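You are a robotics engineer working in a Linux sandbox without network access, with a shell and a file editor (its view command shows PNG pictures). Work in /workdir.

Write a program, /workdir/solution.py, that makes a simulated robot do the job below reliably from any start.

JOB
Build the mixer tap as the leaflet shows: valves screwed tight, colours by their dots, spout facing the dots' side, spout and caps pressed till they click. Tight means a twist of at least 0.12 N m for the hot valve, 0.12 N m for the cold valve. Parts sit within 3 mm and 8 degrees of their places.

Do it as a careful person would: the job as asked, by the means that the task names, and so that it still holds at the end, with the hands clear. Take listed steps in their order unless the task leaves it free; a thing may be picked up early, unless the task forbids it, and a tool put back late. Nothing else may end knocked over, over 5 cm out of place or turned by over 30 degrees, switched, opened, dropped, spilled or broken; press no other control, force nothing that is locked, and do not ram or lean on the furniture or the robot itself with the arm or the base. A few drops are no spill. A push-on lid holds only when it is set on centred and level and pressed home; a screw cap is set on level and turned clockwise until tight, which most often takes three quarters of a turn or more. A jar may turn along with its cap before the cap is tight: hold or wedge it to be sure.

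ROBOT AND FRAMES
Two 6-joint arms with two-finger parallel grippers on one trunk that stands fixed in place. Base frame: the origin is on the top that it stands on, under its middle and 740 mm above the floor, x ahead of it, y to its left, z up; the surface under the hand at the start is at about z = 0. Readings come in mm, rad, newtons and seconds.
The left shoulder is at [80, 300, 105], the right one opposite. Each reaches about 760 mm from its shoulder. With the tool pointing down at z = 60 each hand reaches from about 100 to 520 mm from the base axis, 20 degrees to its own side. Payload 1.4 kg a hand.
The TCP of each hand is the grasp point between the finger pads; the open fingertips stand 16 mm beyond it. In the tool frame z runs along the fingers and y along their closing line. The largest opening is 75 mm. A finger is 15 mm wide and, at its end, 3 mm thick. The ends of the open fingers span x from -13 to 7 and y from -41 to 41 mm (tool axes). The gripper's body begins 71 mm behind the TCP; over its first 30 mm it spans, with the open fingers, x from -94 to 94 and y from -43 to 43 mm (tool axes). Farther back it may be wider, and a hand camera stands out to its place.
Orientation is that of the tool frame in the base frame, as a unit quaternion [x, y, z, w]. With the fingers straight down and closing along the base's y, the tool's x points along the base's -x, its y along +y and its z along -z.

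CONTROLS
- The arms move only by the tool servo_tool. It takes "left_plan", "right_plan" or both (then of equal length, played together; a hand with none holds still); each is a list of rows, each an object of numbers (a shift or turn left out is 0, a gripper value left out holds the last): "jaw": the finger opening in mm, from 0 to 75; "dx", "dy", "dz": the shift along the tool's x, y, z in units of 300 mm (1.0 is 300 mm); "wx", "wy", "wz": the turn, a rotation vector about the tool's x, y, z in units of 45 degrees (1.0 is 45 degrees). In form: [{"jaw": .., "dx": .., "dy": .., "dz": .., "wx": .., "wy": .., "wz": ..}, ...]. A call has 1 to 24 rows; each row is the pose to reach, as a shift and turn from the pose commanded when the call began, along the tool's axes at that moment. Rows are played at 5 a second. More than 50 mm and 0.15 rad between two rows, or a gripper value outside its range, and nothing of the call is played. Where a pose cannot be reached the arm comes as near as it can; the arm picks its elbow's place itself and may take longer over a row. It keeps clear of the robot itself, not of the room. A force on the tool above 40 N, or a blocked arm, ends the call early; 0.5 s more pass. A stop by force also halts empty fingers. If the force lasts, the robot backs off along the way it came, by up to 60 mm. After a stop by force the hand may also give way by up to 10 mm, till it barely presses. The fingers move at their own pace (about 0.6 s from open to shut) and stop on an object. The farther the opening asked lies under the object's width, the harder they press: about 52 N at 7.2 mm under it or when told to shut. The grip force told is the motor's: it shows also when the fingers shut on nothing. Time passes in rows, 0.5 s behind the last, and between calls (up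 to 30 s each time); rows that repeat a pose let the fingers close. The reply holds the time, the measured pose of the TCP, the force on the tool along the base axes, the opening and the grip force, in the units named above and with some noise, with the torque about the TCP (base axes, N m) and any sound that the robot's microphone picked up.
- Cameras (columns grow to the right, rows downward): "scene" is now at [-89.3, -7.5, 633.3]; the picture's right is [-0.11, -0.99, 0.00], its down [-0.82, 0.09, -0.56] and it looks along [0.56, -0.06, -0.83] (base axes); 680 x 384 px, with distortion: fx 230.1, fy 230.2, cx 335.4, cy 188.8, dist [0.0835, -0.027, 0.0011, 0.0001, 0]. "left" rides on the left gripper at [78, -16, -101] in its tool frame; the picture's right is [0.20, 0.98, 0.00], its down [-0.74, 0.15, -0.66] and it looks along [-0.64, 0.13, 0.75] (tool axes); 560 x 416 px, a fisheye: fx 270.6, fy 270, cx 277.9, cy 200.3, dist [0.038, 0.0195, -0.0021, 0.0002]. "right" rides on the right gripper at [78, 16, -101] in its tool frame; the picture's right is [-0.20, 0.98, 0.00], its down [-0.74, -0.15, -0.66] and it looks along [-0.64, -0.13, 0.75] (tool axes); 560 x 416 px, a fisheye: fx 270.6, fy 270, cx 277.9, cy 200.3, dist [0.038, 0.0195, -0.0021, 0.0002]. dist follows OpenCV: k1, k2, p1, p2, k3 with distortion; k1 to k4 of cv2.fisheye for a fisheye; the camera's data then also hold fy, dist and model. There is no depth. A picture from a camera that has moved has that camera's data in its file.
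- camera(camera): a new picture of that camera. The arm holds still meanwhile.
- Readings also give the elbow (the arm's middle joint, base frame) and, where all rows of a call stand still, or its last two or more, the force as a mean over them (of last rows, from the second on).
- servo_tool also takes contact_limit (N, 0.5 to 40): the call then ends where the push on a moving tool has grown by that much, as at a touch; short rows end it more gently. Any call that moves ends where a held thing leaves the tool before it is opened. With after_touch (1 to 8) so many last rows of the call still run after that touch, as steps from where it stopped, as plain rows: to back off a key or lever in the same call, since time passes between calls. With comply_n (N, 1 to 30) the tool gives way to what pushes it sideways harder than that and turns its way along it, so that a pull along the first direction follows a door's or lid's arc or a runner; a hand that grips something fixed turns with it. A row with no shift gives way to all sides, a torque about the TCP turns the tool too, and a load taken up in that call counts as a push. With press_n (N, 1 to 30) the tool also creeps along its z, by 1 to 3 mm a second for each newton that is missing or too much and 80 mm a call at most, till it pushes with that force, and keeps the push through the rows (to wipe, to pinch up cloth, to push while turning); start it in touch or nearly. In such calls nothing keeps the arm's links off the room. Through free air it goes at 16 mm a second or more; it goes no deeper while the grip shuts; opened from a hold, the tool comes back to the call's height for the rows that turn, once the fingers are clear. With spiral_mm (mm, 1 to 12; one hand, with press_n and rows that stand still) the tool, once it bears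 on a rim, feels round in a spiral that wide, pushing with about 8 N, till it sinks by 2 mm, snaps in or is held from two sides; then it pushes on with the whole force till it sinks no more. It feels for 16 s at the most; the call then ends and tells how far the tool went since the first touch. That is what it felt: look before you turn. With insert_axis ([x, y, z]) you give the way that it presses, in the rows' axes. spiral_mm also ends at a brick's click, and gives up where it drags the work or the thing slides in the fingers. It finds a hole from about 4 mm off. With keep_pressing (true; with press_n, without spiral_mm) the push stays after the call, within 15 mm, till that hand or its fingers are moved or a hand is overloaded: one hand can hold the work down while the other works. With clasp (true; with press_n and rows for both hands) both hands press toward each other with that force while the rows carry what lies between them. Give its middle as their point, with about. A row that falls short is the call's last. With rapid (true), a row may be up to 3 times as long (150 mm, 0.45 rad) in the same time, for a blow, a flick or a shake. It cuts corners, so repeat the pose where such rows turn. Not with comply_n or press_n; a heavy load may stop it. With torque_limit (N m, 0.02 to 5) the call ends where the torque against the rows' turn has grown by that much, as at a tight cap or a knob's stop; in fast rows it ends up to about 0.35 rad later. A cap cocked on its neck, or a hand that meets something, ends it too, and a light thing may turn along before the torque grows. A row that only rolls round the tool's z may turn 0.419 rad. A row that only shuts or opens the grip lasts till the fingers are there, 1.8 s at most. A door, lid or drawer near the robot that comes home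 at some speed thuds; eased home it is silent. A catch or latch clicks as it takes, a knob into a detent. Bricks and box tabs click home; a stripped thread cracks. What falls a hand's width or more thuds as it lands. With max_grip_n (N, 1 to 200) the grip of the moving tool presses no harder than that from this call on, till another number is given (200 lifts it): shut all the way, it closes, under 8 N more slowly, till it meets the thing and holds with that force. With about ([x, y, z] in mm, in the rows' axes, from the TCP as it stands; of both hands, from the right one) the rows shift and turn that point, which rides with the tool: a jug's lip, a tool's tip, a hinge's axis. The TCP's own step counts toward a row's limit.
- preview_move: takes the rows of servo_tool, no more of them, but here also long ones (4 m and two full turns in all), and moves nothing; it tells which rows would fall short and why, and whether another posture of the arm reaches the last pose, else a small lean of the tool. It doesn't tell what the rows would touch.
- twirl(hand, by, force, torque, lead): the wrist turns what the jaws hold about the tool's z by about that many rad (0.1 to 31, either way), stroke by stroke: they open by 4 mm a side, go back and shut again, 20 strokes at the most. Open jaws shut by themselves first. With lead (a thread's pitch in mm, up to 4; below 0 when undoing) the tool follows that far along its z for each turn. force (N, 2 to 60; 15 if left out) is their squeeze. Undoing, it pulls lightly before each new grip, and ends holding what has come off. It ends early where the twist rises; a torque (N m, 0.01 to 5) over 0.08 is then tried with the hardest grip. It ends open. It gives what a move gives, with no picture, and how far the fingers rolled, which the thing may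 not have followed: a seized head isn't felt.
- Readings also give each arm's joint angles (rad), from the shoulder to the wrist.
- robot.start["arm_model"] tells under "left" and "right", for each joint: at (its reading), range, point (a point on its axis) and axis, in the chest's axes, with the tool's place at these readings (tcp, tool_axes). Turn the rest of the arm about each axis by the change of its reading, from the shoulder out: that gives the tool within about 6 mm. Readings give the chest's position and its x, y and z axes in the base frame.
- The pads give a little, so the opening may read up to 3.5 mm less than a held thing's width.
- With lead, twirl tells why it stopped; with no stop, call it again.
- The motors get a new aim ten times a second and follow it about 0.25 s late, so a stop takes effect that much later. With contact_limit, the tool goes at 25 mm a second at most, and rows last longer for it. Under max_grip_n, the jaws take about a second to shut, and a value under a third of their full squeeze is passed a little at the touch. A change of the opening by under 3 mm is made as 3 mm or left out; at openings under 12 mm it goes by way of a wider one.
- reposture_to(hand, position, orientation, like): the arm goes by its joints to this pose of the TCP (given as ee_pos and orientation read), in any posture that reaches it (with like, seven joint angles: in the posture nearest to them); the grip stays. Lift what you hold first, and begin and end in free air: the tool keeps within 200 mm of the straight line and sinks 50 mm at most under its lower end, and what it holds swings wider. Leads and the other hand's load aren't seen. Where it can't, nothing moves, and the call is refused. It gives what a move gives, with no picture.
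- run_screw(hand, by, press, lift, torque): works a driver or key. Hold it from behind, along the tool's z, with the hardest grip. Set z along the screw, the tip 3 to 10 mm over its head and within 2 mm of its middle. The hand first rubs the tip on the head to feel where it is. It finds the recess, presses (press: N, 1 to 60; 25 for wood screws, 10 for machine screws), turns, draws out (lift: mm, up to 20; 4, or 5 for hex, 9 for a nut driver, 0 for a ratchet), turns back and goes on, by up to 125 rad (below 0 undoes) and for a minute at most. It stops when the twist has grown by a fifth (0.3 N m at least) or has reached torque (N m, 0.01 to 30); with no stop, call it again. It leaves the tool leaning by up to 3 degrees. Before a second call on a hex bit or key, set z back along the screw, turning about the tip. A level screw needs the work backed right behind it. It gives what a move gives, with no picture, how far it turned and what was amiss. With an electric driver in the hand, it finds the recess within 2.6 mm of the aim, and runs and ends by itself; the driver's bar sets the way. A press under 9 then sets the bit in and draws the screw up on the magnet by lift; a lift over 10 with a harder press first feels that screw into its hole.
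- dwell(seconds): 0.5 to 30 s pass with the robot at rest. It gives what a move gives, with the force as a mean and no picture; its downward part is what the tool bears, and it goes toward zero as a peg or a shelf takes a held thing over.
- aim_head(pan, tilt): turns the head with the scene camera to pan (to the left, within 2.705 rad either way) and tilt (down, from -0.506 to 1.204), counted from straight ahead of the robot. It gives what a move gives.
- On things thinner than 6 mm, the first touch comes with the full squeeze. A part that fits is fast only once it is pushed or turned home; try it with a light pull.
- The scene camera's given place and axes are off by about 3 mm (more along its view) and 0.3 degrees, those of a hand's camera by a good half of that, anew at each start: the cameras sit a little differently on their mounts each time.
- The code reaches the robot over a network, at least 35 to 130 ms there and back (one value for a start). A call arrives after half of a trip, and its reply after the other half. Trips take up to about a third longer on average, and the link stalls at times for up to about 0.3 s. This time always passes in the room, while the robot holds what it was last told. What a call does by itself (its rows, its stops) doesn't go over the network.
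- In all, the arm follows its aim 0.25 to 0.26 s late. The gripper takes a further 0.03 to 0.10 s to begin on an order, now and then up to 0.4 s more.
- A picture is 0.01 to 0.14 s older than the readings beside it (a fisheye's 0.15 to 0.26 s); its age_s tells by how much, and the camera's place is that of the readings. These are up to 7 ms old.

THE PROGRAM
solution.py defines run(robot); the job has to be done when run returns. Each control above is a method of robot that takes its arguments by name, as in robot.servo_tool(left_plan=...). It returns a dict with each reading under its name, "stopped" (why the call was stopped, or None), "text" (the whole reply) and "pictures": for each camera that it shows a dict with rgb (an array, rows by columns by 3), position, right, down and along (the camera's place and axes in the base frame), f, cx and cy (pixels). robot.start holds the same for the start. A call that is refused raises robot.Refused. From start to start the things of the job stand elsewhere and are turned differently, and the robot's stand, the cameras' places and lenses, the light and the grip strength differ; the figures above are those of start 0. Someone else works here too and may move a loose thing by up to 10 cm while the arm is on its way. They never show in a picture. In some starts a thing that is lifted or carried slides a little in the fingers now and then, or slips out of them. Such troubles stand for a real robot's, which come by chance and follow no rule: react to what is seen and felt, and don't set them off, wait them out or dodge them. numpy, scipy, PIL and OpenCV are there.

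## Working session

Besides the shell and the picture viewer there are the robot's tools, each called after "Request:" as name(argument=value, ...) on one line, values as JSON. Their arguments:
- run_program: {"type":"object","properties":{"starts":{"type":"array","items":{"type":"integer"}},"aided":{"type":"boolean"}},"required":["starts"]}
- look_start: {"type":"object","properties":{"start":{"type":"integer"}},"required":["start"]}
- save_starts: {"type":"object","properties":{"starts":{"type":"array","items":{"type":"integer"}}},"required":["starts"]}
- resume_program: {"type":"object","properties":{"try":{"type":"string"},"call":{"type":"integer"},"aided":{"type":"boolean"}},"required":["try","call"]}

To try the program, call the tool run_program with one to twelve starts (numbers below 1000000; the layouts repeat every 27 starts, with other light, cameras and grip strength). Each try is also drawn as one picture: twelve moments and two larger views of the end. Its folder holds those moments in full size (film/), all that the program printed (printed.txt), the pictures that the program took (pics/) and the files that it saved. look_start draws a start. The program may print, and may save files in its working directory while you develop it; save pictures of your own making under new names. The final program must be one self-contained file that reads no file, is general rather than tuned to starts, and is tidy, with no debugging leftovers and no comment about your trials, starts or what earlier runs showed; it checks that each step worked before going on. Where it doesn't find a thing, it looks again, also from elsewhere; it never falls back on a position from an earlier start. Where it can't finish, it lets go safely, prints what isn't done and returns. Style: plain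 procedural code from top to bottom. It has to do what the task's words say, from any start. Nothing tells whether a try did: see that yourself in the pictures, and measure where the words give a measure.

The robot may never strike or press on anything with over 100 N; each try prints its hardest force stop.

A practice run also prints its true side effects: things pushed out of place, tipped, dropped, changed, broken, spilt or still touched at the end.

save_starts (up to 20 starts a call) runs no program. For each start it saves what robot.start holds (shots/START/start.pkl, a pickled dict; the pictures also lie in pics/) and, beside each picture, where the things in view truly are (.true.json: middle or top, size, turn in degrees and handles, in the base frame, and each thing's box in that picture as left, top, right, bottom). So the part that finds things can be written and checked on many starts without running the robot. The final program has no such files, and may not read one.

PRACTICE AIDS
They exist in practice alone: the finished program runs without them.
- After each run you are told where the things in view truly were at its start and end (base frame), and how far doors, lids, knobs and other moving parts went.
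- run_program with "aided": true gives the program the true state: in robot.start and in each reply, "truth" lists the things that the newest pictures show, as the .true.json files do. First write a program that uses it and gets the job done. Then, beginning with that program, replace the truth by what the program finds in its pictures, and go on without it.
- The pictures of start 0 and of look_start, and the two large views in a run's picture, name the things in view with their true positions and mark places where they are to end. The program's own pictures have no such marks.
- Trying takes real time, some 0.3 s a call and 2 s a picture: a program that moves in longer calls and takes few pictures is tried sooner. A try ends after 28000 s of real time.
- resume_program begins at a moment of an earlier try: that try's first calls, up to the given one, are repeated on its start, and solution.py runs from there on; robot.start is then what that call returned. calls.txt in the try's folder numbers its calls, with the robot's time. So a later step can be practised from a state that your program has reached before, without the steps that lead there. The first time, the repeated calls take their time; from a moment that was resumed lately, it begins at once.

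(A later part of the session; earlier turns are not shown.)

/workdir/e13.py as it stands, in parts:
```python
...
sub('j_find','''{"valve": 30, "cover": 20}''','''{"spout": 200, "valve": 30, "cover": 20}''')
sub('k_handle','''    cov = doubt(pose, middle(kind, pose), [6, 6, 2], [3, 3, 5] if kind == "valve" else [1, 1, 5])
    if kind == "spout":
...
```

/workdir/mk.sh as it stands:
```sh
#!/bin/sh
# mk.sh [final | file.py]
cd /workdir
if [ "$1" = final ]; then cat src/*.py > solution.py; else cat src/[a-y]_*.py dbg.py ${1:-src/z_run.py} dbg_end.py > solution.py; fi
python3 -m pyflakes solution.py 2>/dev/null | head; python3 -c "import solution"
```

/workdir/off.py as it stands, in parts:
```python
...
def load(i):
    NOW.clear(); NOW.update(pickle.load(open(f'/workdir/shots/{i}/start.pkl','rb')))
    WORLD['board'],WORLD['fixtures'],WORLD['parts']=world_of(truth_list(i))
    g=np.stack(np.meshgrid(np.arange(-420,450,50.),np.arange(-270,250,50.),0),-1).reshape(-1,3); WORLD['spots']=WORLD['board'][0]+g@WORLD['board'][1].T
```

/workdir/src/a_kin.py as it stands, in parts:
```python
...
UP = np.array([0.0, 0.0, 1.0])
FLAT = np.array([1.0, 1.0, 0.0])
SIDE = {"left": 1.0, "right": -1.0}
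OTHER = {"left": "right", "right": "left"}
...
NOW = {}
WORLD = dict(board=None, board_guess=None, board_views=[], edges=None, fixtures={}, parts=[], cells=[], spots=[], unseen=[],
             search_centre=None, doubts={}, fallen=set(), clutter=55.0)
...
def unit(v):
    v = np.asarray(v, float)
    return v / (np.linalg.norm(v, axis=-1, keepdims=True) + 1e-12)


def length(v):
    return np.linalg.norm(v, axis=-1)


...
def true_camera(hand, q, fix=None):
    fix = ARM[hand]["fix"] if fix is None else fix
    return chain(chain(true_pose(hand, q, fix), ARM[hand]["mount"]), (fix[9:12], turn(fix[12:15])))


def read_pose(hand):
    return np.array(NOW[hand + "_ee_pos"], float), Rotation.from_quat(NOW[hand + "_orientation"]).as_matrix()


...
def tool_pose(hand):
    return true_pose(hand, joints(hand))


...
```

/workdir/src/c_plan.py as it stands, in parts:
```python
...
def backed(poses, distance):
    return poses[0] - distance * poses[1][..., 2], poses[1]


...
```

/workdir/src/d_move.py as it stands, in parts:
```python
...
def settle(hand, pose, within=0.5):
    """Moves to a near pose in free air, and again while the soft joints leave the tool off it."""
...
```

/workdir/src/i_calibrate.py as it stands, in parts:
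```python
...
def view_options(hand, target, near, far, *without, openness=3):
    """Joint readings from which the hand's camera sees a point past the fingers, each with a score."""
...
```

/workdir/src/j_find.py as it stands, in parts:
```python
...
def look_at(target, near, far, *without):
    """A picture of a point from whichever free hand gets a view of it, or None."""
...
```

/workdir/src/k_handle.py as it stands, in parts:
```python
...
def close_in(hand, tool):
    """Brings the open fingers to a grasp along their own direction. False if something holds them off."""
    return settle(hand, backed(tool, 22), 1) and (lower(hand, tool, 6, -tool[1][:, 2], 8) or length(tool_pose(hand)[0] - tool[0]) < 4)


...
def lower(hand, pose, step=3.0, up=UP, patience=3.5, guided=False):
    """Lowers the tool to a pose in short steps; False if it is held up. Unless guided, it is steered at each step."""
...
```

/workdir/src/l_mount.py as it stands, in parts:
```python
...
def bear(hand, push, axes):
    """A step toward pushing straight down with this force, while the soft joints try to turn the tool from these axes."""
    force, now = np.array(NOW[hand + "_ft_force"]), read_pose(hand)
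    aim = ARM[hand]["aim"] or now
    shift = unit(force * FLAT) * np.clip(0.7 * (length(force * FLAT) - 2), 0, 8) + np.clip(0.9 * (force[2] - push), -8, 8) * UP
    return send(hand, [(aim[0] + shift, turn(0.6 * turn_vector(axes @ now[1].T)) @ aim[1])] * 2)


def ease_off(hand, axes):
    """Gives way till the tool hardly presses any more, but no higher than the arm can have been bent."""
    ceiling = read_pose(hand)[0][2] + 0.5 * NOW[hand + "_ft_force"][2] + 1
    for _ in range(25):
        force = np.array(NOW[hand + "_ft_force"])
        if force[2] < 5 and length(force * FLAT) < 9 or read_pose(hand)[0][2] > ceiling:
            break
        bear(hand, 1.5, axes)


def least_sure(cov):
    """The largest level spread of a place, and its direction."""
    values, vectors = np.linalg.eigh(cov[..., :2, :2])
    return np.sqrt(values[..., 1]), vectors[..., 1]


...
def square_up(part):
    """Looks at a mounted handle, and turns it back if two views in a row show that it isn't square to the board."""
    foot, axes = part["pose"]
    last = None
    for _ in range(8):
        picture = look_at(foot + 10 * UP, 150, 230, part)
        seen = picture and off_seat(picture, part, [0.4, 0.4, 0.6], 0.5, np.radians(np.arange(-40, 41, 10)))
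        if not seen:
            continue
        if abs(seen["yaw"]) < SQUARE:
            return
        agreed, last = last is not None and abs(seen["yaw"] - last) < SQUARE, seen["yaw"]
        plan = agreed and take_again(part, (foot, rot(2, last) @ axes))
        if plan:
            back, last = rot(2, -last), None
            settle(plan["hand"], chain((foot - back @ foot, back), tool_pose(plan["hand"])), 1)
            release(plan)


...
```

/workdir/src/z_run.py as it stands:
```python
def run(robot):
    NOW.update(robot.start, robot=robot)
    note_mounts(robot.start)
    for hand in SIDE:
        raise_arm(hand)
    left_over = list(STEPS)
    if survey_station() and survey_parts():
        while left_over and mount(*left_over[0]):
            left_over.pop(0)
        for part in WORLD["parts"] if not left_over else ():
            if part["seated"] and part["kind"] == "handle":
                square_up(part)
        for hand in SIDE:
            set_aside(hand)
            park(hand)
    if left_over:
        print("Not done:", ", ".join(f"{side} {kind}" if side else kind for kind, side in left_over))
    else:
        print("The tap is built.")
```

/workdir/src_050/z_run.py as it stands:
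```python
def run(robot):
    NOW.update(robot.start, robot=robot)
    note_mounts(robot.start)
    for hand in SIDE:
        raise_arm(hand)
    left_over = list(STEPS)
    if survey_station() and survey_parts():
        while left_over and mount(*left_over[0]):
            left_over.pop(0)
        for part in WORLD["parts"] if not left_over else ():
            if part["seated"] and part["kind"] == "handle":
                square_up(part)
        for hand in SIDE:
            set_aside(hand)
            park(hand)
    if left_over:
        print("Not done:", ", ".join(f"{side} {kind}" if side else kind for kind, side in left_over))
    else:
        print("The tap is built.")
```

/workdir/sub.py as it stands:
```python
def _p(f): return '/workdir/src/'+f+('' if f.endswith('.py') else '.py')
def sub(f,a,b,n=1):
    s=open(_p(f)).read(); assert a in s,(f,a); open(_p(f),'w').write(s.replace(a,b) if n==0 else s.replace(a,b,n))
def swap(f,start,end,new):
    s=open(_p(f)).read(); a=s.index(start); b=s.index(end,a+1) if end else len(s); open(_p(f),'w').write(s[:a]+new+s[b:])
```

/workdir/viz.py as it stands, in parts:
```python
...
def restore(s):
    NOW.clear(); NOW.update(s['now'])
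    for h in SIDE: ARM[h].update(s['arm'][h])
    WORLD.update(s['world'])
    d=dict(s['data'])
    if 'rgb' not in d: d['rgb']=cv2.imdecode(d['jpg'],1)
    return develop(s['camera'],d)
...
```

```bash
cd /workdir; cat > h6.py <<'E'
from viz import *
cases=pickle.load(open('hy.pkl','rb')); seen=set()
for run,c,side,true,s in cases:
    if run in seen: continue
    seen.add(run); restore(s); line=run
    for side in ('hot','cold'):
        part=[p for p in WORLD['parts'] if p['seated']==('handle',side)][0]; T=part['pose'][0]+10*UP
        for hand in SIDE:
            NOW[OTHER[hand]+'_joint angles']=NOW[OTHER[hand]+'_joint angles']
            for near,far in ((150,230),(230,320)):
                q,sc=view_options(hand,T,near,far,part)
                if len(q):
                    el=np.degrees(np.arcsin(unit(true_camera(hand,q)[0]-T)[:,2])); line+=' %s%s:%d/%d(%d)'%(side[0],hand[0].upper(),el[sc.argmax()],el.max(),len(q))
                else: line+=' -'
    print(line)
E
python3 h6.py; sed -n 150,264p src/b_space.py | grep -n "def clearance" -A34
```

```text
050_start14 hL:34/87(231) hL:33/84(398) hR:24/81(155) hR:25/75(402) cL:75/87(260) cL:24/88(411) cR:20/88(445) cR:39/87(519)
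050_start15 hL:22/84(236) hL:31/87(355) hR:20/85(88) hR:25/73(104) cL:67/83(227) cL:30/87(392) cR:40/77(30) cR:23/67(59)
050_start17 hL:24/86(279) hL:34/88(408) hR:18/80(142) hR:19/70(411) cL:24/84(235) cL:36/83(400) cR:23/85(450) cR:24/86(493)
050_start18 hL:21/87(240) hL:23/88(404) hR:17/79(123) hR:24/75(354) cL:22/87(257) cL:32/84(375) cR:22/88(443) cR:37/84(510)
050_start20 hL:59/88(221) hL:22/84(386) hR:17/68(107) hR:24/69(400) cL:75/88(276) cL:33/88(419) cR:25/86(471) cR:38/79(549)
050_start21 hL:40/88(271) hL:24/86(410) hR:21/84(163) hR:25/75(429) cL:22/85(210) cL:73/84(361) cR:24/85(419) cR:24/87(445)
050_start22 hL:33/85(244) hL:24/88(398) hR:17/81(130) hR:23/77(231) cL:23/87(255) cL:22/83(367) cR:35/85(137) cR:24/81(251)
050_start5 hL:34/86(262) hL:19/88(389) hR:37/76(111) hR:23/67(393) cL:69/88(246) cL:37/87(421) cR:23/88(460) cR:24/87(526)
050_start7 hL:22/85(256) hL:36/88(372) hR:29/83(105) hR:23/75(176) cL:31/88(243) cL:65/85(396) cR:22/82(102) cR:15/81(232)
050_start9 hL:63/88(249) hL:27/86(334) hR:24/79(140) hR:23/77(397) cL:69/88(218) cL:66/89(346) cR:36/85(463) cR:37/87(484)
28:def clearance(hand, q, jaw, solids, load=None, slack=0.01, on_table=False):
29-    """The tool's height over the table, and the arm's least gap to all else. slack widens the tool far from the TCP.
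30-
31-    The robot guards its body by the motors' readings, and can't steer the wrist across the arm's upright axis."""
32-    q, bare = np.atleast_2d(q), tool_balls(hand, jaw)
33-    balls = bare if load is None else np.vstack([bare, load])
34-    (p, R), arm = arm_balls(hand, q)
35-    tool, radii = p[:, None] + balls[:, :3] @ R.transpose(0, 2, 1), balls[:, 3] + slack * length(balls[:, :3])
36-    height = (tool[..., 2] - radii + 4 * on_table * (np.arange(len(balls)) < 2 * len(FINGER))).min(1)
37-    gap = body_gap(hand, tool, radii, arm)
38-    near = gap < 70
39-    if near.any():
40-        (p, R), links = arm_balls(hand, q[near], np.zeros(15))
41-        gap[near] = np.minimum(gap[near], body_gap(hand, p[:, None] + bare[:, :3] @ R.transpose(0, 2, 1), bare[:, 3], links) - 7)
42-    out = ((forward(hand, q)[1][3] - arm_foot(hand)) * rot(2, -SIDE[hand] * q[:, 0])[..., 0]).sum(1)
43-    gaps = [gap, out - 30, (arm[..., 2] - ARM_RADII).min(1), least_gap(tool, radii, solids), least_gap(arm, ARM_RADII, solids)]
44-    return np.c_[height, np.min(gaps, 0)]
45-
46-
47-# ------------------------------------------------------------------ paths through free air
48-
49-LEVERS = np.array([600, 550, 450, 260, 200, 130.0])
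50-RANDOM = np.random.default_rng(1)
51-
52-
53-def joint_line(a, b):
54-    count = int(np.ceil(np.abs((b - a) * LEVERS).sum() / 20)) + 1
55-    return a + np.linspace(0, 1, count + 1)[:, None] * (b - a)
56-
57-
58-def plan_path(hand, start, goal, jaw, solids, load, margin, slack):
59-    """Corners of a joint path that keeps the margin, or near its ends what gap the ends have. Two random trees."""
60-    ends = np.array([start, goal])
61-    end_gaps = clearance(hand, ends, jaw, solids, load, slack)
62-
```

```bash
cd /workdir; python3 - <<'E'
from sub import *
sub('l_mount','picture = look_at(foot + 10 * UP, 150, 230, part)','picture = look_at(foot + 33 * UP, 130, 210)')
E
cat fl.sh; ./fl.sh 050_start17 621 760 170 | grep -v "^ *[0-9]* *\(settle\|reach\|travel\|slide\|park\|board\)" | head -70
```

```text
#!/bin/sh
# fl.sh run from to
awk -v a=$2 -v b=$3 '$1>=a && $1<=b' runs/$1/log.txt | grep -v "measure_held pic -> True\|  grip " | sed 's/cross_check pic \[[^]]*\] t[0-9]* ->/cc/; s/  */ /g' | cut -c1-${4:-150}
 621 off_seat pic cold cap [275.2 61.8 106.5] t0 -> [-2.19, 0.001, 5.0] 
 621 mount -> True 
 621 parts [' spout [ 292.4 -133.9 7. ] t0']
 621 mount spout None
 621 plan_for [ spout [ 292.4 -133.9 7. ] t0] None -> [ spout [ 292.4 -133.9 7. ] t0, plan right w18 j44 s-2.6 tool [ 287. -139.2 90.9] lean 74] 
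 621 pick_up spout [ 292.4 -133.9 7. ] t0 plan right w18 j44 s-2.6 tool [ 287. -139.2 90.9] lean 74
 626 refit pic spout [ 292.4 -133.9 7. ] t0 -> True 
 632 lower right [ 285. -136.4 89.7] t105 6 [-0.7 -0.7 0.3] 8 -> True at [ 284.8 -135.5 89.5] F [-0.7 -1.1 0.2] w 43.6
 636 measure_held -> True shift [1.2 0.5 1.2] turn [-0.5 -0.5 -0.2]
 636 pick_up -> True 
 636 put_in_place right None False
 636 feed right [ 0. 0. 43.] t0
 640 observe own -> sd 2.5 b? foot [ 4.1 0.4 71.1] t1.2 y-0.0 [ 6.6 -43.7 153. ] y1 t1
 641 watch -> True eye [ 109. -248. 313.]
 642 observe oth -> sd 1.1 b1.0 foot [ 3.2 1. 72.5] t1.0 y0.3 [ 5.9 -44.4 153. ] y1 t1
 643 watch -> True eye [-192. -173. 228.]
 644 observe oth -> sd 0.6 b0.5 foot [ 3.4 0.8 73. ] t1.3 y0.1 [ 5.9 -44.4 153. ] y1 t1
 648 observe own -> sd 0.7 b? foot [-0.4 0.1 67. ] t0.2 y0.1 [ 3.1 -43. 148. ] y0 t1
 649 observe oth -> sd 0.7 b0.5 foot [-0.3 0.2 67. ] t0.1 y-0.1 [ 3.1 -43. 148. ] y0 t1
 655 lower right [325. 109.4 144.9] t105 -> True at [325. 109.7 144.8] F [-0.2 0. 0. ] w 18.2
 658 lower right [325. 109.4 129.9] t105 3 -> False at [326.6 111.3 143.2] F [-1.3 -2.3 2.6] w 18.1
 660 observe own -> sd 2.0 b? foot [-2.2 -0.5 58.5] t0.2 y-0.7 [ 1.6 -43. 141. ] y0 t1
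 661 observe oth -> sd 1.1 b0.5 foot [-1.5 -0.5 58.7] t0.4 y-1.1 [ 1.6 -43. 141. ] y0 t1
 661 nudge_up
 665 observe own -> sd 1.0 b? foot [ 1. -0.4 71.1] t1.5 y-1.1 [ 3.8 -43.7 150. ] y0 t2
 666 observe oth -> sd 0.8 b0.5 foot [ 1.2 -0.8 70.5] t1.8 y-1.2 [ 3.8 -43.7 150. ] y0 t2
 668 watch -> True eye [ 23. -142. 187.]
 669 observe oth -> sd 0.5 b0.5 foot [ 1.9 -0.4 70.4] t2.0 y-1.2 [ 3.1 -43. 151. ] y0 t2
 675 lower right [325.9 109.1 144.1] t103 -> True at [325.5 109.5 144.2] F [-0.6 -1. -0.6] w 18.1
 678 lower right [325.9 109.1 129.1] t103 3 -> False at [327.1 111.7 142.7] F [-1.9 -2.1 3.7] w 18.1
 680 observe own -> sd 3.2 b? foot [-4.6 -1. 57.6] t1.4 y0.1 [ 1.6 -43. 141. ] y1 t2
 681 observe oth -> sd 0.8 b0.5 foot [-0.8 0.1 59.1] t0.6 y1.0 [ 1.6 -43. 141. ] y1 t2
 681 nudge_up
 685 observe own -> sd 0.7 b? foot [ 2.5 0.1 69.9] t1.8 y0.7 [ 3.8 -42.3 149. ] y1 t2
 686 observe oth -> sd 0.6 b0.5 foot [ 2.4 0. 69.4] t1.8 y1.0 [ 3.8 -42.3 149. ] y1 t2
 693 lower right [326.5 109.8 142.8] t100 -> True at [326.4 110. 143.3] F [-1.1 -1.9 -1.1] w 18.1
 696 lower right [326.5 109.8 127.8] t100 3 -> False at [327.3 111.5 142.1] F [-0.8 -2.7 3.8] w 18.1
 698 observe own -> sd 3.1 b? foot [-4.3 -1.3 59.6] t1.9 y-0.3 [ 0.9 -42.3 141. ] y0 t2
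 699 observe oth -> sd 0.8 b0.5 foot [-1.3 -0.8 60.3] t0.6 y-0.6 [ 0.9 -42.3 141. ] y0 t2
 699 nudge_up
 703 observe own -> sd 5.1 b? foot [ 2.9 -0.3 69.6] t1.7 y-0.5 [ 3.1 -43. 148. ] y0 t2
 704 observe oth -> sd 1.0 b0.5 foot [ 2. -0.2 68.2] t1.7 y0.2 [ 3.1 -43. 148. ] y0 t2
 706 watch -> True eye [-156. -110. 162.]
 707 observe oth -> sd 0.5 b0.6 foot [ 1.9 0.9 67.1] t1.8 y0.1 [ 3.1 -43. 148. ] y0 t2
 712 lower right [325.5 107.8 143.9] t98 -> True at [325.4 107.7 144. ] F [-1.6 -1.4 -1.9] w 18.1
 715 lower right [324.9 109.7 128.9] t98 3 -> False at [327.1 109.6 142.1] F [-1.5 -1.6 3.1] w 18.1
 717 observe own -> sd 1.9 b? foot [-2.2 0.7 58.2] t0.9 y0.2 [ 2.3 -42.3 141. ] y0 t1
 718 observe oth -> sd 1.0 b0.6 foot [ 0.1 0.9 58.6] t0.7 y-0.3 [ 2.3 -42.3 141. ] y0 t1
 718 nudge_up
 721 observe own -> sd 0.9 b? foot [ 3.7 0.3 68.4] t1.8 y0.1 [ 5.2 -42.3 148. ] y0 t1
 722 observe oth -> sd 0.8 b0.6 foot [ 3. 0.5 67.3] t1.7 y0.0 [ 5.2 -42.3 148. ] y0 t1
 723 watch -> True eye [ 69. -226. 290.]
 724 observe oth -> sd 0.5 b1.3 foot [ 2.3 0.3 67.9] t1.3 y0.2 [ 5.2 -42.3 149. ] y0 t1
 727 observe own -> sd 0.7 b? foot [-1.1 -1.1 68. ] t0.2 y0.0 [ 3.1 -43. 149. ] y0 t1
 728 observe oth -> sd 0.5 b1.3 foot [-1.3 -1. 68.2] t0.2 y0.1 [ 3.1 -43. 149. ] y0 t1
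 735 lower right [325.9 111.2 143.2] t97 -> True at [326.7 110.5 143.4] F [-3. -3.8 -0.6] w 18.1
 738 lower right [324.9 109.5 128.2] t97 3 -> False at [327.5 113. 142.6] F [-1.9 -2.6 3. ] w 18.1
 740 observe own -> sd 1.8 b? foot [-2.8 -1.4 59.1] t0.9 y-0.1 [ 0.2 -43. 142. ] y0 t2
 741 observe oth -> sd 0.9 b1.3 foot [-1.5 -1.1 59.6] t1.5 y0.3 [ 0.2 -43. 142. ] y0 t2
 741 nudge_up
 745 observe own -> sd 0.9 b? foot [ 1.6 -0.4 69.6] t2.6 y0.4 [ 2.4 -43.7 149. ] y0 t2
 746 observe oth -> sd 0.7 b1.3 foot [ 1.3 -0.7 69.3] t2.3 y0.6 [ 2.4 -43.7 149. ] y0 t2
 750 observe own -> sd 0.8 b? foot [ 1.6 0.8 67.8] t0.1 y0.1 [ 5.2 -40.9 148. ] y0 t0
 751 observe oth -> sd 0.6 b1.3 foot [ 1.5 1. 68.1] t0.1 y0.2 [ 5.2 -40.9 148. ] y0 t0
 757 lower right [325.3 108.1 142.2] t95 -> True at [325.8 108.6 142.7] F [-1.1 -1.1 -1.5] w 18.1
```

```bash
cd /workdir; ./fl.sh 050_start17 757 800 190 | grep -v "^ *[0-9]* *\(settle\|reach\|travel\|slide\|park\|board\)" | head -40; for r in 7 21; do ./fl.sh 050_start$r 512 1000 170 | grep "observe oth\|nudge_up\|lower right\|face_front" | tail -22; done
```

```text
 757 lower right [325.3 108.1 142.2] t95 -> True at [325.8 108.6 142.7] F [-1.1 -1.1 -1.5] w 18.1
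 763 lower right [325.8 110. 127.2] t95 3 -> True at [324.2 109.6 126.5] F [ 0.3 0.5 -0.2] w 18.1
 765 observe own -> sd 2.2 b? foot [ 1.5 -0.7 43.5] t0.1 y0.4 [ 4.5 -43. 125. ] y0 t1
 766 observe oth -> sd 0.9 b1.4 foot [ 0.4 -0.9 43.9] t0.6 y0.6 [ 4.5 -43. 125. ] y0 t1
 766 feed -> True 
 766 press_home right spout [328.5 114.6 43. ] t0
 766 face_front right spout [328.5 114.6 43. ] t0
 767 watch -> True eye [ -31. -285. 227.]
 768 off_seat pic spout [328.5 114.6 43. ] t0 [0.40, 0.40, 2] 1.20 [-0.3 -0.2 -0.2 -0.1 -0.1 0. 0.1 0.1 0.2 0.2 0.3] -> [0.49, -0.005, 0.2] 
 769 face_front -> None ['[ 4.5 -43. 125. ] y0 t1']
 770 push at [325.2 109.5 125.6] F [-0.7 -0.8 2.9] w 18.1 turn [ 1. -0.3 0.1]
 771 push at [326.5 110.1 124.7] F [-1.8 -2.8 3.9] w 18.2 turn [ 1.7 -1.2 0.1]
 772 push at [326.2 110.1 124.4] F [-0.8 -1.2 4.2] w 18.1 turn [ 2.4 -1.7 0. ]
 773 push at [327.4 111. 124. ] F [-3.3 -5.4 5.9] w 18.1 turn [ 3.4 -2.5 -0.2]
 774 push at [326.7 110.9 123.5] F [-0.7 1. 4.6] w 18.1 turn [ 4.8 -3.2 -0.4]
 775 push at [328.6 111.9 122.7] F [-3. -4. 8.8] w 18.2 turn [ 6.3 -4.3 -0.6]
 776 push at [328.9 112.2 121.9] F [-4.2 -5.4 10. ] w 18.2 turn [ 7.6 -5.2 -0.8]
 777 push at [329.1 112. 120.8] F [-5.4 -4.5 14.4] w 18.2 turn [ 8.8 -6.2 -0.7]
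 778 push at [328.1 112.5 119.9] F [-0.8 -0.9 10.9] w 18.2 turn [ 9.8 -6.9 -0.6]
 779 push at [329. 113.5 118.9] F [ -9.4 -12.2 16.3] w 18.3 turn [10.3 -7.7 -0.7]
 780 SOUND heard: snap
 795 STOP stopped in row 1 (right hand): the held thing left the tool; the commanded pose is now the measured one 
 795 press_home -> None at [311.9 96.4 120.8] F [0.1 1.4 0.2] w 0.0
 797 put_in_place -> None 
 798 off_seat pic spout [328.5 114.6 43. ] t0 -> [-4.41, 0.020, 0.7] 
 798 mount -> True 
 798 square_up handle [381.7 167.5 88.5] t0
 534 observe oth -> sd 0.6 b0.5 foot [ 5.9 1.6 71.8] t1.7 y-0.4 [ 7. -43.7 152. ] y0 t1
 538 observe oth -> sd 0.5 b0.5 foot [ 0.2 -0.1 67.6] t0.1 y-0.2 [ 2.8 -43.7 149. ] y0 t0
 543 lower right [328.4 106.9 125.4] t120 -> True at [328.5 106.9 124.8] F [-0.9 -0.6 -2. ] w 18.2
 546 lower right [328.4 107. 110.4] t120 3 -> False at [327.1 108.9 123.3] F [ 0.2 -3.7 6.7] w 18.2
 550 observe oth -> sd 0.6 b0.6 foot [ 0.1 0.4 57.8] t1.6 y-0.4 [ 1.4 -45.2 138. ] y0 t1
 550 nudge_up
 554 observe oth -> sd 0.5 b0.6 foot [ 2.7 2.5 69.3] t2.6 y-0.9 [ 2.8 -43.7 149. ] y0 t2
 560 lower right [328.1 107.3 125.3] t118 -> True at [328.1 107.4 124.9] F [-1.3 -1.5 -2. ] w 18.2
 563 lower right [328.1 107.5 110.3] t118 3 -> False at [326.9 108.4 122.5] F [-0.2 -4.8 6.9] w 18.2
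 567 observe oth -> sd 0.7 b0.6 foot [ 0.5 0.2 58.3] t0.6 y0.3 [ 3.5 -44.5 139. ] y0 t0
 567 nudge_up
 571 observe oth -> sd 0.5 b0.5 foot [ 2.3 3.5 69.5] t1.6 y-0.2 [ 4.2 -42.3 149. ] y0 t1
 576 lower right [327.9 107.9 125. ] t117 -> True at [328.1 107.6 125.4] F [-0.1 -0.4 -0.2] w 18.2
 579 lower right [328. 108. 110.] t117 3 -> False at [326.6 108.7 123.1] F [-1.1 -5.6 6.6] w 18.2
 583 observe oth -> sd 0.7 b0.6 foot [ 0.5 0.1 57.2] t0.6 y0.2 [ 3.5 -44.5 138. ] y0 t0
 583 nudge_up
 587 observe oth -> sd 0.6 b0.5 foot [ 3.2 1.8 68.5] t1.2 y0.0 [ 4.9 -43. 149. ] y0 t1
 592 lower right [328. 105.9 125.4] t116 -> True at [326.9 106.1 125. ] F [ 0.8 0.7 -0.2] w 18.2
 597 lower right [328.3 108. 110.4] t116 3 -> True at [327.3 106.5 110.7] F [-1.3 -0.7 -1.6] w 18.2
 600 observe oth -> sd 0.7 b0.6 foot [ 0.3 -0.2 45.8] t0.7 y-0.2 [ 3.5 -43. 128. ] y0 t1
 600 face_front right spout [327.9 114. 43. ] t0
 604 face_front -> None ['[ 3.5 -43. 127. ] y0 t1']
 693 nudge_up
 714 nudge_up
 753 lower right [ -37.2 -127.6 21.9] t150 6 [ 0. -0.5 0.9] 8 -> True at [ -37.7 -127.5 21.7] F [-1.3 -0.3 2.6] w 37.0
 765 observe oth -> sd 0.8 b0.4 foot [-74.3 0.4 122.1] t1.5 y-150.0 [-72.4 -2.6 129. ] y-112 t1
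 770 lower right [345.5 125.5 130.5] t151 -> True at [346. 125. 129.9] F [2.4 3.2 1.3] w 17.6
 775 lower right [345.4 125.6 124. ] t151 3 -> False at [345.5 125.8 125. ] F [0.7 1. 9.9] w 17.6
 779 observe oth -> sd 0.7 b0.4 foot [-74.9 -0. 107.4] t1.4 y-150.1 [-73.1 -3.3 114. ] y-112 t1
 825 observe oth -> sd 1.0 b3.2 foot [ 73.6 1.6 121.3] t0.4 y120.2 [ 75.4 -2.2 128. ] y-86 t1
 839 observe oth -> None b3.3 foot [ 74.7 0.1 109.3] t0.2 y120.0 [ 76.8 -3.7 116. ] y-87 t1
 862 lower right [ 253.1 -177.7 90.6] t120 6 [-0.2 -0.8 0.5] 8 -> True at [ 253.2 -177.4 90.2] F [ 0.9 -1. 0. ] w 44.0
 873 observe oth -> sd 0.7 b1.0 foot [ 6.4 -2.3 70. ] t0.8 y-0.1 [ 7.4 -47.3 152. ] y0 t1
 878 observe oth -> sd 0.6 b1.0 foot [-0.9 0.4 68.8] t0.4 y-0.3 [ 1. -45.2 150. ] y0 t1
 884 lower right [292.9 67.1 155.6] t120 -> True at [292.4 67.8 155.2] F [0.5 1.2 0. ] w 18.8
 887 lower right [293. 67.1 140.6] t120 3 -> False at [293.7 70.5 153.1] F [-2.5 -2.3 3.4] w 18.8
 890 observe oth -> sd 0.6 b1.0 foot [-0.8 0. 58.9] t1.2 y0.5 [ 0.3 -47.3 140. ] y0 t1
 890 nudge_up
 895 observe oth -> sd 0.5 b1.0 foot [ 2.6 1.4 68.6] t2.2 y0.2 [ 2.5 -45.2 147. ] y0 t2
 899 lower right [293. 68.5 153.9] t117 -> True at [291.7 69.1 153.8] F [ 1. -0.6 -1. ] w 18.8
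 905 lower right [293.1 68.5 138.9] t117 3 -> True at [291.9 69. 139.3] F [ 0.5 0.3 -0.2] w 18.8
 908 observe oth -> sd 0.7 b1.0 foot [ 0.3 0.1 44.2] t0.4 y-0.0 [ 1.7 -45.9 126. ] y0 t0
 908 face_front right spout [293.8 76.9 43. ] t0
 913 face_front -> None ['[ 1.7 -45.9 125. ] y0 t0']
```

```bash
cd /workdir; for d in runs/050_* runs/044_*; do awk '/heard: snap/{s=$1} /press_home ->/{if(s)printf "%d ",$1-s; s=0}' $d/log.txt; echo -n "| "; done; echo; sed -n 781,797p runs/050_start17/calls.txt | cut -c1-200 | head -5; cat dbg.py | head -60; cat src/d_move.py
```

```text
1 1 4 | 4 2 7 | 1 1 15 | 1 2 3 | 1 1 4 | 4 1 2 | 1 2 2 | 1 2 2 | 1 3 11 | 1 1 2 | 1 3 25 | 1 1 | 1 1 3 | 1 2 3 | 1 3 3 | | | 1 1 6 | 
781 1346.7 s servo_tool
782 1347.7 s servo_tool
783 1348.7 s servo_tool
784 1349.7 s servo_tool
785 1350.7 s servo_tool
import pickle,time,traceback,os
np.set_printoptions(precision=1,suppress=True,linewidth=170)
KINDS={'valve cover':'cover','cross handle':'handle','hot valve':'valve','cold valve':'valve','index cap':'cap','spout':'spout'}
SHOTS=[]; TRUTH={'calls':0,'depth':0,'tag':[]}
def log(*a):
    with open('log.txt','a') as f: print('%4d'%TRUTH['calls'],' '*TRUTH['depth'],*a,file=f)
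def state():
    return dict(now={k:v for k,v in NOW.items() if k not in('robot','pictures','heard','arm_model')},call=TRUTH['calls'],
        arm={h:dict(ARM[h],held=ARM[h]['held'] and dict(ARM[h]['held']),barred=list(ARM[h]['barred'])) for h in SIDE},world=dict(WORLD,fixtures=dict(WORLD['fixtures']),parts=[dict(p) for p in WORLD['parts']],board_views=[]))
_photograph=photograph
def photograph(camera):
    p=_photograph(camera); d=dict(NOW['pictures'][camera]); d['jpg']=cv2.imencode('.png',d.pop('rgb'))[1]
    with open('shots.pkl','ab') as f: pickle.dump(dict(state(),camera=camera,data=d,tag='/'.join(TRUTH['tag'])),f)
    return p
_call=call
def call(name,**k):
    TRUTH['calls']+=1; r=_call(name,**k); t=r['text']
    if r['stopped'] or 'out of reach' in t: log('STOP',r['stopped'],[l[:200] for l in t.split('\n') if 'out of reach' in l] or (t[:200] if r['stopped']=='refused' else ''))
    if 'press_n' in k: log('PRESS',('spiral' if 'spiral_mm' in k else k['press_n']),where([h for h in SIDE if h+'_plan' in k][0]),[l[:200] for l in t.split('\n') if not l.startswith(('left','right','chest','head','t:','truth'))])
    for l in t.split('\n'):
        if any(w in l.lower() for w in('sound','click','thud','crack','heard')): log('SOUND',l[:200])
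    return r
def brief(v):
        if 'blur' in v: return '[%.2f, %.3f, %.1f]'%(v['high'],v['yaw'],np.degrees(v['blur']))
        if 'share' in v and 'merit' in v: return 'fit %.2f/%d'%(v['share'],v['support'])
        if 'way' in v: return 'plan %s drag s%.1f g%.1f tool %s lean %d y_z %.2f shift %s'%(v['hand'],v['score'],v['gain'],v['tool'][0],np.degrees(np.arccos(-v['tool'][1][2,2])),v['tool'][1][2,1],v['way'][-1])
        if 'tool' in v: return 'plan %s w%d j%d s%.1f tool %s lean %d%s'%(v['hand'],v['width'],v['jaw'],v['score'],v['tool'][0],np.degrees(np.arccos(-v['tool'][1][2,2])),' spot %s'%v['spot'][0] if 'spot' in v else '')
        if 'kind' in v: return '%s %s %s'%(v['side'] or '',v['kind'],brief(v['pose']))
        return 'pic' if 'camera' in v else 'dict'
    if isinstance(v,tuple) and len(v)==2 and isinstance(v[1],np.ndarray) and v[1].shape==(3,3): return '%s t%.0f'%(v[0],np.degrees(tilt_of(v[1])))
    if isinstance(v,(list,tuple)): return '['+', '.join(brief(x) for x in v[:6])+']'
    return '%.2f'%v if isinstance(v,float) else str(v)
def traced(name,enter=False,extra=None):
    fn=globals()[name]
    def w(*a,**k):
        s=' '.join(brief(x) for x in a)
        if enter: log(name,s)
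        TRUTH['depth']+=1; TRUTH['tag'].append(name)
        try: r=fn(*a,**k)
        finally: TRUTH['depth']-=1; TRUTH['tag'].pop()
        log(name if enter else name+' '+s,'->',brief(r),extra(*a) if extra else ''); return r
    globals()[name]=w
_set_jaw=set_jaw
def set_jaw(hand,jaw,force=200):
    w=_set_jaw(hand,jaw,force)
    if jaw==0 and 'screw_down' not in TRUTH['tag']: log('grip %.1f'%w,where(hand))
    return w
def true_of(kind): return [(t['centre'],t['yaw'],t['tilt']) for t in NOW.get('truth',[]) if KINDS.get(t['name'])==kind]
def held_note(pic):
    h=ARM[pic['camera']]['held']; d=chain(inverse(h['gripped']),h['in_hand']); G=h['gripped'][1]
    return 'shift %s turn %s'%(h['in_hand'][0]+h['in_hand'][1][:,2]*10-h['gripped'][0]-G[:,2]*10,np.degrees(G@turn_vector(d[1])))
def where(hand,*a):
    return 'at %s F %s w %.1f'%(tool_pose(hand)[0],np.array(NOW[hand+'_ft_force']),opening(hand))
for n in('mount','square_up','take_again','press_again','drag','pick_up','put_down','put_in_place','screw_down','inspect','feed'): traced(n,True)
for n in('survey_station','survey_parts','plan_for','refit','off_seat','stroke_plan','look_at'): traced(n)
traced('calibrate',extra=lambda h:(ARM[h]['calibrated'],np.degrees(ARM[h]['fix'][:6])))
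def tnote(h):
    k=ARM[h]['held'] and ARM[h]['held']['kind']; b=WORLD['board']
    return ['%s y%d t%d'%(chain(inverse(b),(np.array(c),np.eye(3)))[0],(y-np.degrees(yaw_of(b[1]))+180)%360-180,t) for c,y,t in true_of(k or 'spout') if length((np.array(c)-tool_pose(h)[0])*FLAT)<70]
# ------------------------------------------------------------------ moving

PARK = np.array([0.0, -0.2, 0.8, 0.0, np.pi / 2, 0.0])


def call(name, **arguments):
    try:
        reply = getattr(NOW["robot"], name)(**arguments)
    except NOW["robot"].Refused as refusal:
        reply = dict(stopped="refused", text=str(refusal))
    NOW.update(reply)
    NOW["clicked"] = NOW.get("clicked") or "snap" in reply["text"] or "click" in reply["text"]
    return reply


def send(hand, readings, jaw=None, fresh=False, **options):
    """Plays poses given as the motors would read them. True if no row was stopped or fell short.

    In free air a fresh start from the measured pose takes out the droop; in touch the command is followed on."""
    arm = ARM[hand]
    if fresh or arm["aim"] is None:
        arm["aim"] = read_pose(hand)
    for first in range(0, len(readings), 24):
        rows = []
        for pose in readings[first:first + 24]:
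            shift, R = chain(inverse(arm["aim"]), pose)
            values = np.r_[shift / 300, turn_vector(R) / (np.pi / 4)]
            rows.append(dict(zip(("dx", "dy", "dz", "wx", "wy", "wz"), values.tolist())))
            if jaw is not None:
                rows[-1]["jaw"] = float(np.clip(jaw, 0, 75))
        reply = call("servo_tool", **{hand + "_plan": rows}, **options)
        if reply["stopped"] or "out of reach" in reply["text"] or "leant on" in reply["text"]:
            arm["aim"] = None
            return False
        arm["aim"] = pose
    return True


def as_read(hand, pose):
    return forward(hand, joints_for(hand, pose)[0])[0]


def between(a, b, step, hold):
    """Poses on the straight way from a to b, with b repeated."""
    vector = turn_vector(a[1].T @ b[1])
    count = int(max(length(b[0] - a[0]) / step, length(vector) / 0.1)) + 1
    shares = np.r_[np.arange(1, count + 1) / count, np.ones(hold)]
    return [(a[0] + t * (b[0] - a[0]), a[1] @ turn(t * vector)) for t in shares]


def slide(hand, pose, step=12.0, hold=2, jaw=None, fresh=False, **options):
    """Takes the real tool to a pose in a straight line."""
    start = read_pose(hand) if fresh or ARM[hand]["aim"] is None else ARM[hand]["aim"]
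    return send(hand, between(start, as_read(hand, pose), step, hold), jaw, fresh, **options)


def nudge(hand, shift, step=4.0, **options):
    """Shifts the commanded pose, whatever the tool bears on."""
    start = ARM[hand]["aim"] or read_pose(hand)
    return send(hand, between(start, shifted(start, shift), step, 1), **options)


def bear_down(hand, force, shift):
    """Keeps up a downward push while the tool slowly makes this shift."""
    start = ARM[hand]["aim"] or read_pose(hand)
    rows = [shifted(start, share * shift) for share in np.arange(1, 9) / 8]
    return send(hand, rows, press_n=force, insert_axis=(read_pose(hand)[1].T @ -UP).tolist())


def settle(hand, pose, within=0.5):
    """Moves to a near pose in free air, and again while the soft joints leave the tool off it."""
    for _ in range(3):
        if not slide(hand, pose, fresh=True):
            return False
        if length(tool_pose(hand)[0] - pose[0]) < within:
            break
    return True


def follow(hand, corners, jaw=None):
    readings = []
    for a, b in zip(corners, corners[1:]):
        for count in range(1, 400):
            P, R = forward(hand, a + np.linspace(0, 1, count + 1)[:, None] * (b - a))[0]
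            if length(np.diff(P, axis=0)).max() < 32 and length(turn_vector(R[:-1].transpose(0, 2, 1) @ R[1:])).max() < 0.11:
                break
        readings += list(zip(P[1:], R[1:])) + [(P[-1], R[-1])]
    return send(hand, readings + readings[-1:], jaw, fresh=True)


def travel(hand, goal, jaw=None):
    """Takes the arm to these joint readings by a way that is clear of everything. False if it didn't get there."""
    arm = ARM[hand]
    held = arm["held"]
    load = held and load_balls(held["kind"], held["in_hand"])
    margin, slack = (20, 0.02) if arm["calibrated"] else (35, 0.08)
    for share in (1.8, 1, 1, 0.5):
        start = joints(hand)
        path = plan_path(hand, start, goal, max(jaw or 0, opening(hand)), obstacles(hand), load, margin * share, slack)
        if path and follow(hand, path, jaw):
            return True
        if path and "out of reach" not in NOW["text"]:
            return False
        if path:
            gaps = [length((joint_line(a, b) - joints(hand)) * LEVERS).min() for a, b in zip(path, path[1:])]
            follow(hand, [joints(hand), path[np.argmin(gaps)]])
    arm["barred"].append(goal)
    return False


def reach(hand, pose, jaw=None):
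    q, room = joints_for(hand, pose)
    return room > 0 and travel(hand, q, jaw)


def set_jaw(hand, jaw, force=200):
    call("servo_tool", **{hand + "_plan": [{"jaw": float(np.clip(jaw, 0, 75))}] * 3}, max_grip_n=force)
    return opening(hand)


def is_parked(hand):
    return length((joints(hand) - PARK) * LEVERS) < 40


def park(hand):
    return is_parked(hand) or travel(hand, PARK)


def raise_arm(hand):
    """Stands the arm upright over its foot. It keeps within the room it takes up at the start, so this needs no map."""
    start = joints(hand)
    lifted = np.r_[start[0], PARK[1:3], start[3:]]
    follow(hand, [start, lifted, np.r_[start[0], PARK[1:]], PARK])
```

```bash
cd /workdir; python3 - <<'E'
from sub import *
swap('l_mount','    ceiling = read_pose(hand)[0][2]','def least_sure','''    start, bent = read_pose(hand)[0], 0.5 * NOW[hand + "_ft_force"][2] + 1
    for step in range(12):
        force, (position, turned) = np.array(NOW[hand + "_ft_force"]), read_pose(hand)
        if force[2] < 5 and length(force * FLAT) < 9 or (position - start)[2] > bent or length((position - start) * FLAT) > 8:
            break
        bear(hand, 1.5, axes if step < 3 else turned)


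''')
E
./fl.sh 050_start14 458 540 200 | grep -v "^ *[0-9]* *\(settle\|reach\|travel\|slide\|park\|board\|PRESS\)" | head -50
```

```text
 458 off_seat pic handle [381.6 166.7 88.5] t0 -> [-0.24, -0.010, 0.6] 
 458 mount -> True 
 458 parts [' spout [ 291.3 -134.6 7. ] t0', 'cold cap [432.2 335.2 0.1] t0', 'hot cap [ 105.3 -110.4 1. ] t0']
 458 mount handle cold
 463 look_at [ 59.9 -176.3 0. ] 240 330 -> pic 
 463 plan_for [ handle [ 121.3 -194.9 -0.2] t1] cold -> [ handle [ 121.3 -194.9 -0.2] t1, plan left drag s5.3 g2.9 tool [ 124.7 -189.9 31.8] lean 25 y_z -0.39 shift [ 77.3 -20.7 0. ]] 
 463 drag handle [ 121.3 -194.9 -0.2] t1 plan left drag s5.3 g2.9 tool [ 124.7 -189.9 31.8] lean 25 y_z -0.39 shift [ 77.3 -20.7 0. ]
 468 refit pic handle [ 121.3 -194.9 -0.2] t1 -> True 
 478 lower left [ 128.3 -195.5 33.8] t155 -> False at [ 127.7 -195.8 34.5] F [1.1 0.5 8.2] w 0.0
 483 drag -> None 
 483 inspect handle [ 124.9 -200.9 1.9] t1
 488 look_at [ 125. -200.8 10.4] 150 240 handle [ 124.9 -200.9 1.9] t1 -> pic 
 488 inspect -> None 
 488 plan_for [ handle [ 128. -199.4 -0.2] t0] cold -> [ handle [ 128. -199.4 -0.2] t0, plan left w57 j75 s-0.8 tool [ 134. -195.7 17.3] lean 43] 
 488 pick_up handle [ 128. -199.4 -0.2] t0 plan left w57 j75 s-0.8 tool [ 134. -195.7 17.3] lean 43
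 493 refit pic handle [ 128. -199.4 -0.2] t0 -> True 
 493 pick_up -> False 
 493 plan_for [ handle [ 132.7 -203.3 3.8] t1] cold -> [ handle [ 132.7 -203.3 3.8] t1, plan left drag s4.4 g2.4 tool [ 133.3 -199.2 36.3] lean 20 y_z -0.29 shift [ 77.3 -20.7 0. ]] 
 493 drag handle [ 132.7 -203.3 3.8] t1 plan left drag s4.4 g2.4 tool [ 133.3 -199.2 36.3] lean 20 y_z -0.29 shift [ 77.3 -20.7 0. ]
 496 refit pic handle [ 132.7 -203.3 3.8] t1 -> True 
 501 lower left [ 134.3 -199.6 37.1] t160 -> True at [ 134.6 -200.3 37.1] F [-0.6 0.9 1.2] w 0.0
 508 drag -> None 
 508 inspect handle [ 210. -224. 3.8] t1
 513 look_at [ 210. -224.1 12.3] 150 240 handle [ 210. -224. 3.8] t1 -> pic 
 513 inspect -> None 
 513 plan_for [ handle [ 161.3 -218.6 -0.1] t1] cold -> [ handle [ 161.3 -218.6 -0.1] t1, plan left w30 j48 s-2.2 tool [ 162.7 -211.6 17.3] lean 44] 
 513 pick_up handle [ 161.3 -218.6 -0.1] t1 plan left w30 j48 s-2.2 tool [ 162.7 -211.6 17.3] lean 44
 518 refit pic handle [ 161.3 -218.6 -0.1] t1 -> True 
 528 lower left [ 171.7 -215.2 18.8] t136 6 [0.1 0.7 0.7] 8 -> False at [ 171.5 -215.2 19.2] F [ 0.2 6.3 11.6] w 48.2
 529 STOP stopped in row 2 (left hand): the force on the tool passed its limit at 40 N (the readings are from after the stop); the commanded pose is now the measured one 
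 531 pick_up -> False 
 531 plan_for [ handle [ 167.8 -250.8 -0.8] t0] cold -> [ handle [ 167.8 -250.8 -0.8] t0, plan right drag s5.5 g2.8 tool [ 165.3 -249.3 32.2] lean 0 y_z 0.00 shift [ 84.9 -84.9 0. ]] 
 531 drag handle [ 167.8 -250.8 -0.8] t0 plan right drag s5.5 g2.8 tool [ 165.3 -249.3 32.2] lean 0 y_z 0.00 shift [ 84.9 -84.9 0. ]
 536 refit pic handle [ 167.8 -250.8 -0.8] t0 -> False 
 536 drag -> None 
 536 plan_for [ handle [ 155.9 -235.2 -0.2] t0] cold -> [None, None] 
 536 parts [' spout [ 290.4 -134.1 7. ] t0', 'cold cap [432.2 335.2 0.1] t0', 'hot cap [ 106.5 -110.6 1. ] t0', ' handle [ 155.9 -235.2 -0.2] t0', ' handle [ 167.8 -250.8 -0.8] t0']
 536 mount spout None True
 536 plan_for [ spout [ 290.4 -134.1 7. ] t0] None -> [ spout [ 290.4 -134.1 7. ] t0, plan right w18 j44 s-0.7 tool [ 290.4 -141.6 72.9] lean 59] 
 536 pick_up spout [ 290.4 -134.1 7. ] t0 plan right w18 j44 s-0.7 tool [ 290.4 -141.6 72.9] lean 59
 539 refit pic spout [ 290.3 -134. 7. ] t0 -> True 
```

```bash
cd /workdir; python3 - <<'E'
from sub import *
sub('k_handle','''    return settle(hand, backed(tool, 22), 1) and (lower(hand, tool, 6, -tool[1][:, 2], 8) or length(tool_pose(hand)[0] - tool[0]) < 4)
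''','''    if not settle(hand, backed(tool, 22), 1):
        return False
    if not lower(hand, tool, 6, -tool[1][:, 2], 8):
        ease_off(hand, read_pose(hand)[1])
    return length(tool_pose(hand)[0] - tool[0]) < 4.5
''')
E
./mk.sh; grep -n "close_in" src/*.py | cut -c1-140
```

```text
src/k_handle.py:73:def close_in(hand, tool):
src/k_handle.py:93:    if close_in(hand, tool):
src/l_mount.py:181:    if close_in(hand, tool) and abs(set_jaw(hand, 0, GRIP[kind]) - plan["width"]) < 5:
```

```bash
cd /workdir; python3 - <<'E'
from sub import *
sub('k_handle','''    if not lower(hand, tool, 6, -tool[1][:, 2], 8):
        ease_off(hand, read_pose(hand)[1])
    return length(tool_pose(hand)[0] - tool[0]) < 4.5
''','''    if lower(hand, tool, 6, -tool[1][:, 2], 8):
        return True
    ease_off(hand, read_pose(hand)[1])
    return length(tool_pose(hand)[0] - tool[0]) < 4.5
''')
E
./mk.sh
```

```text
(no output)
```

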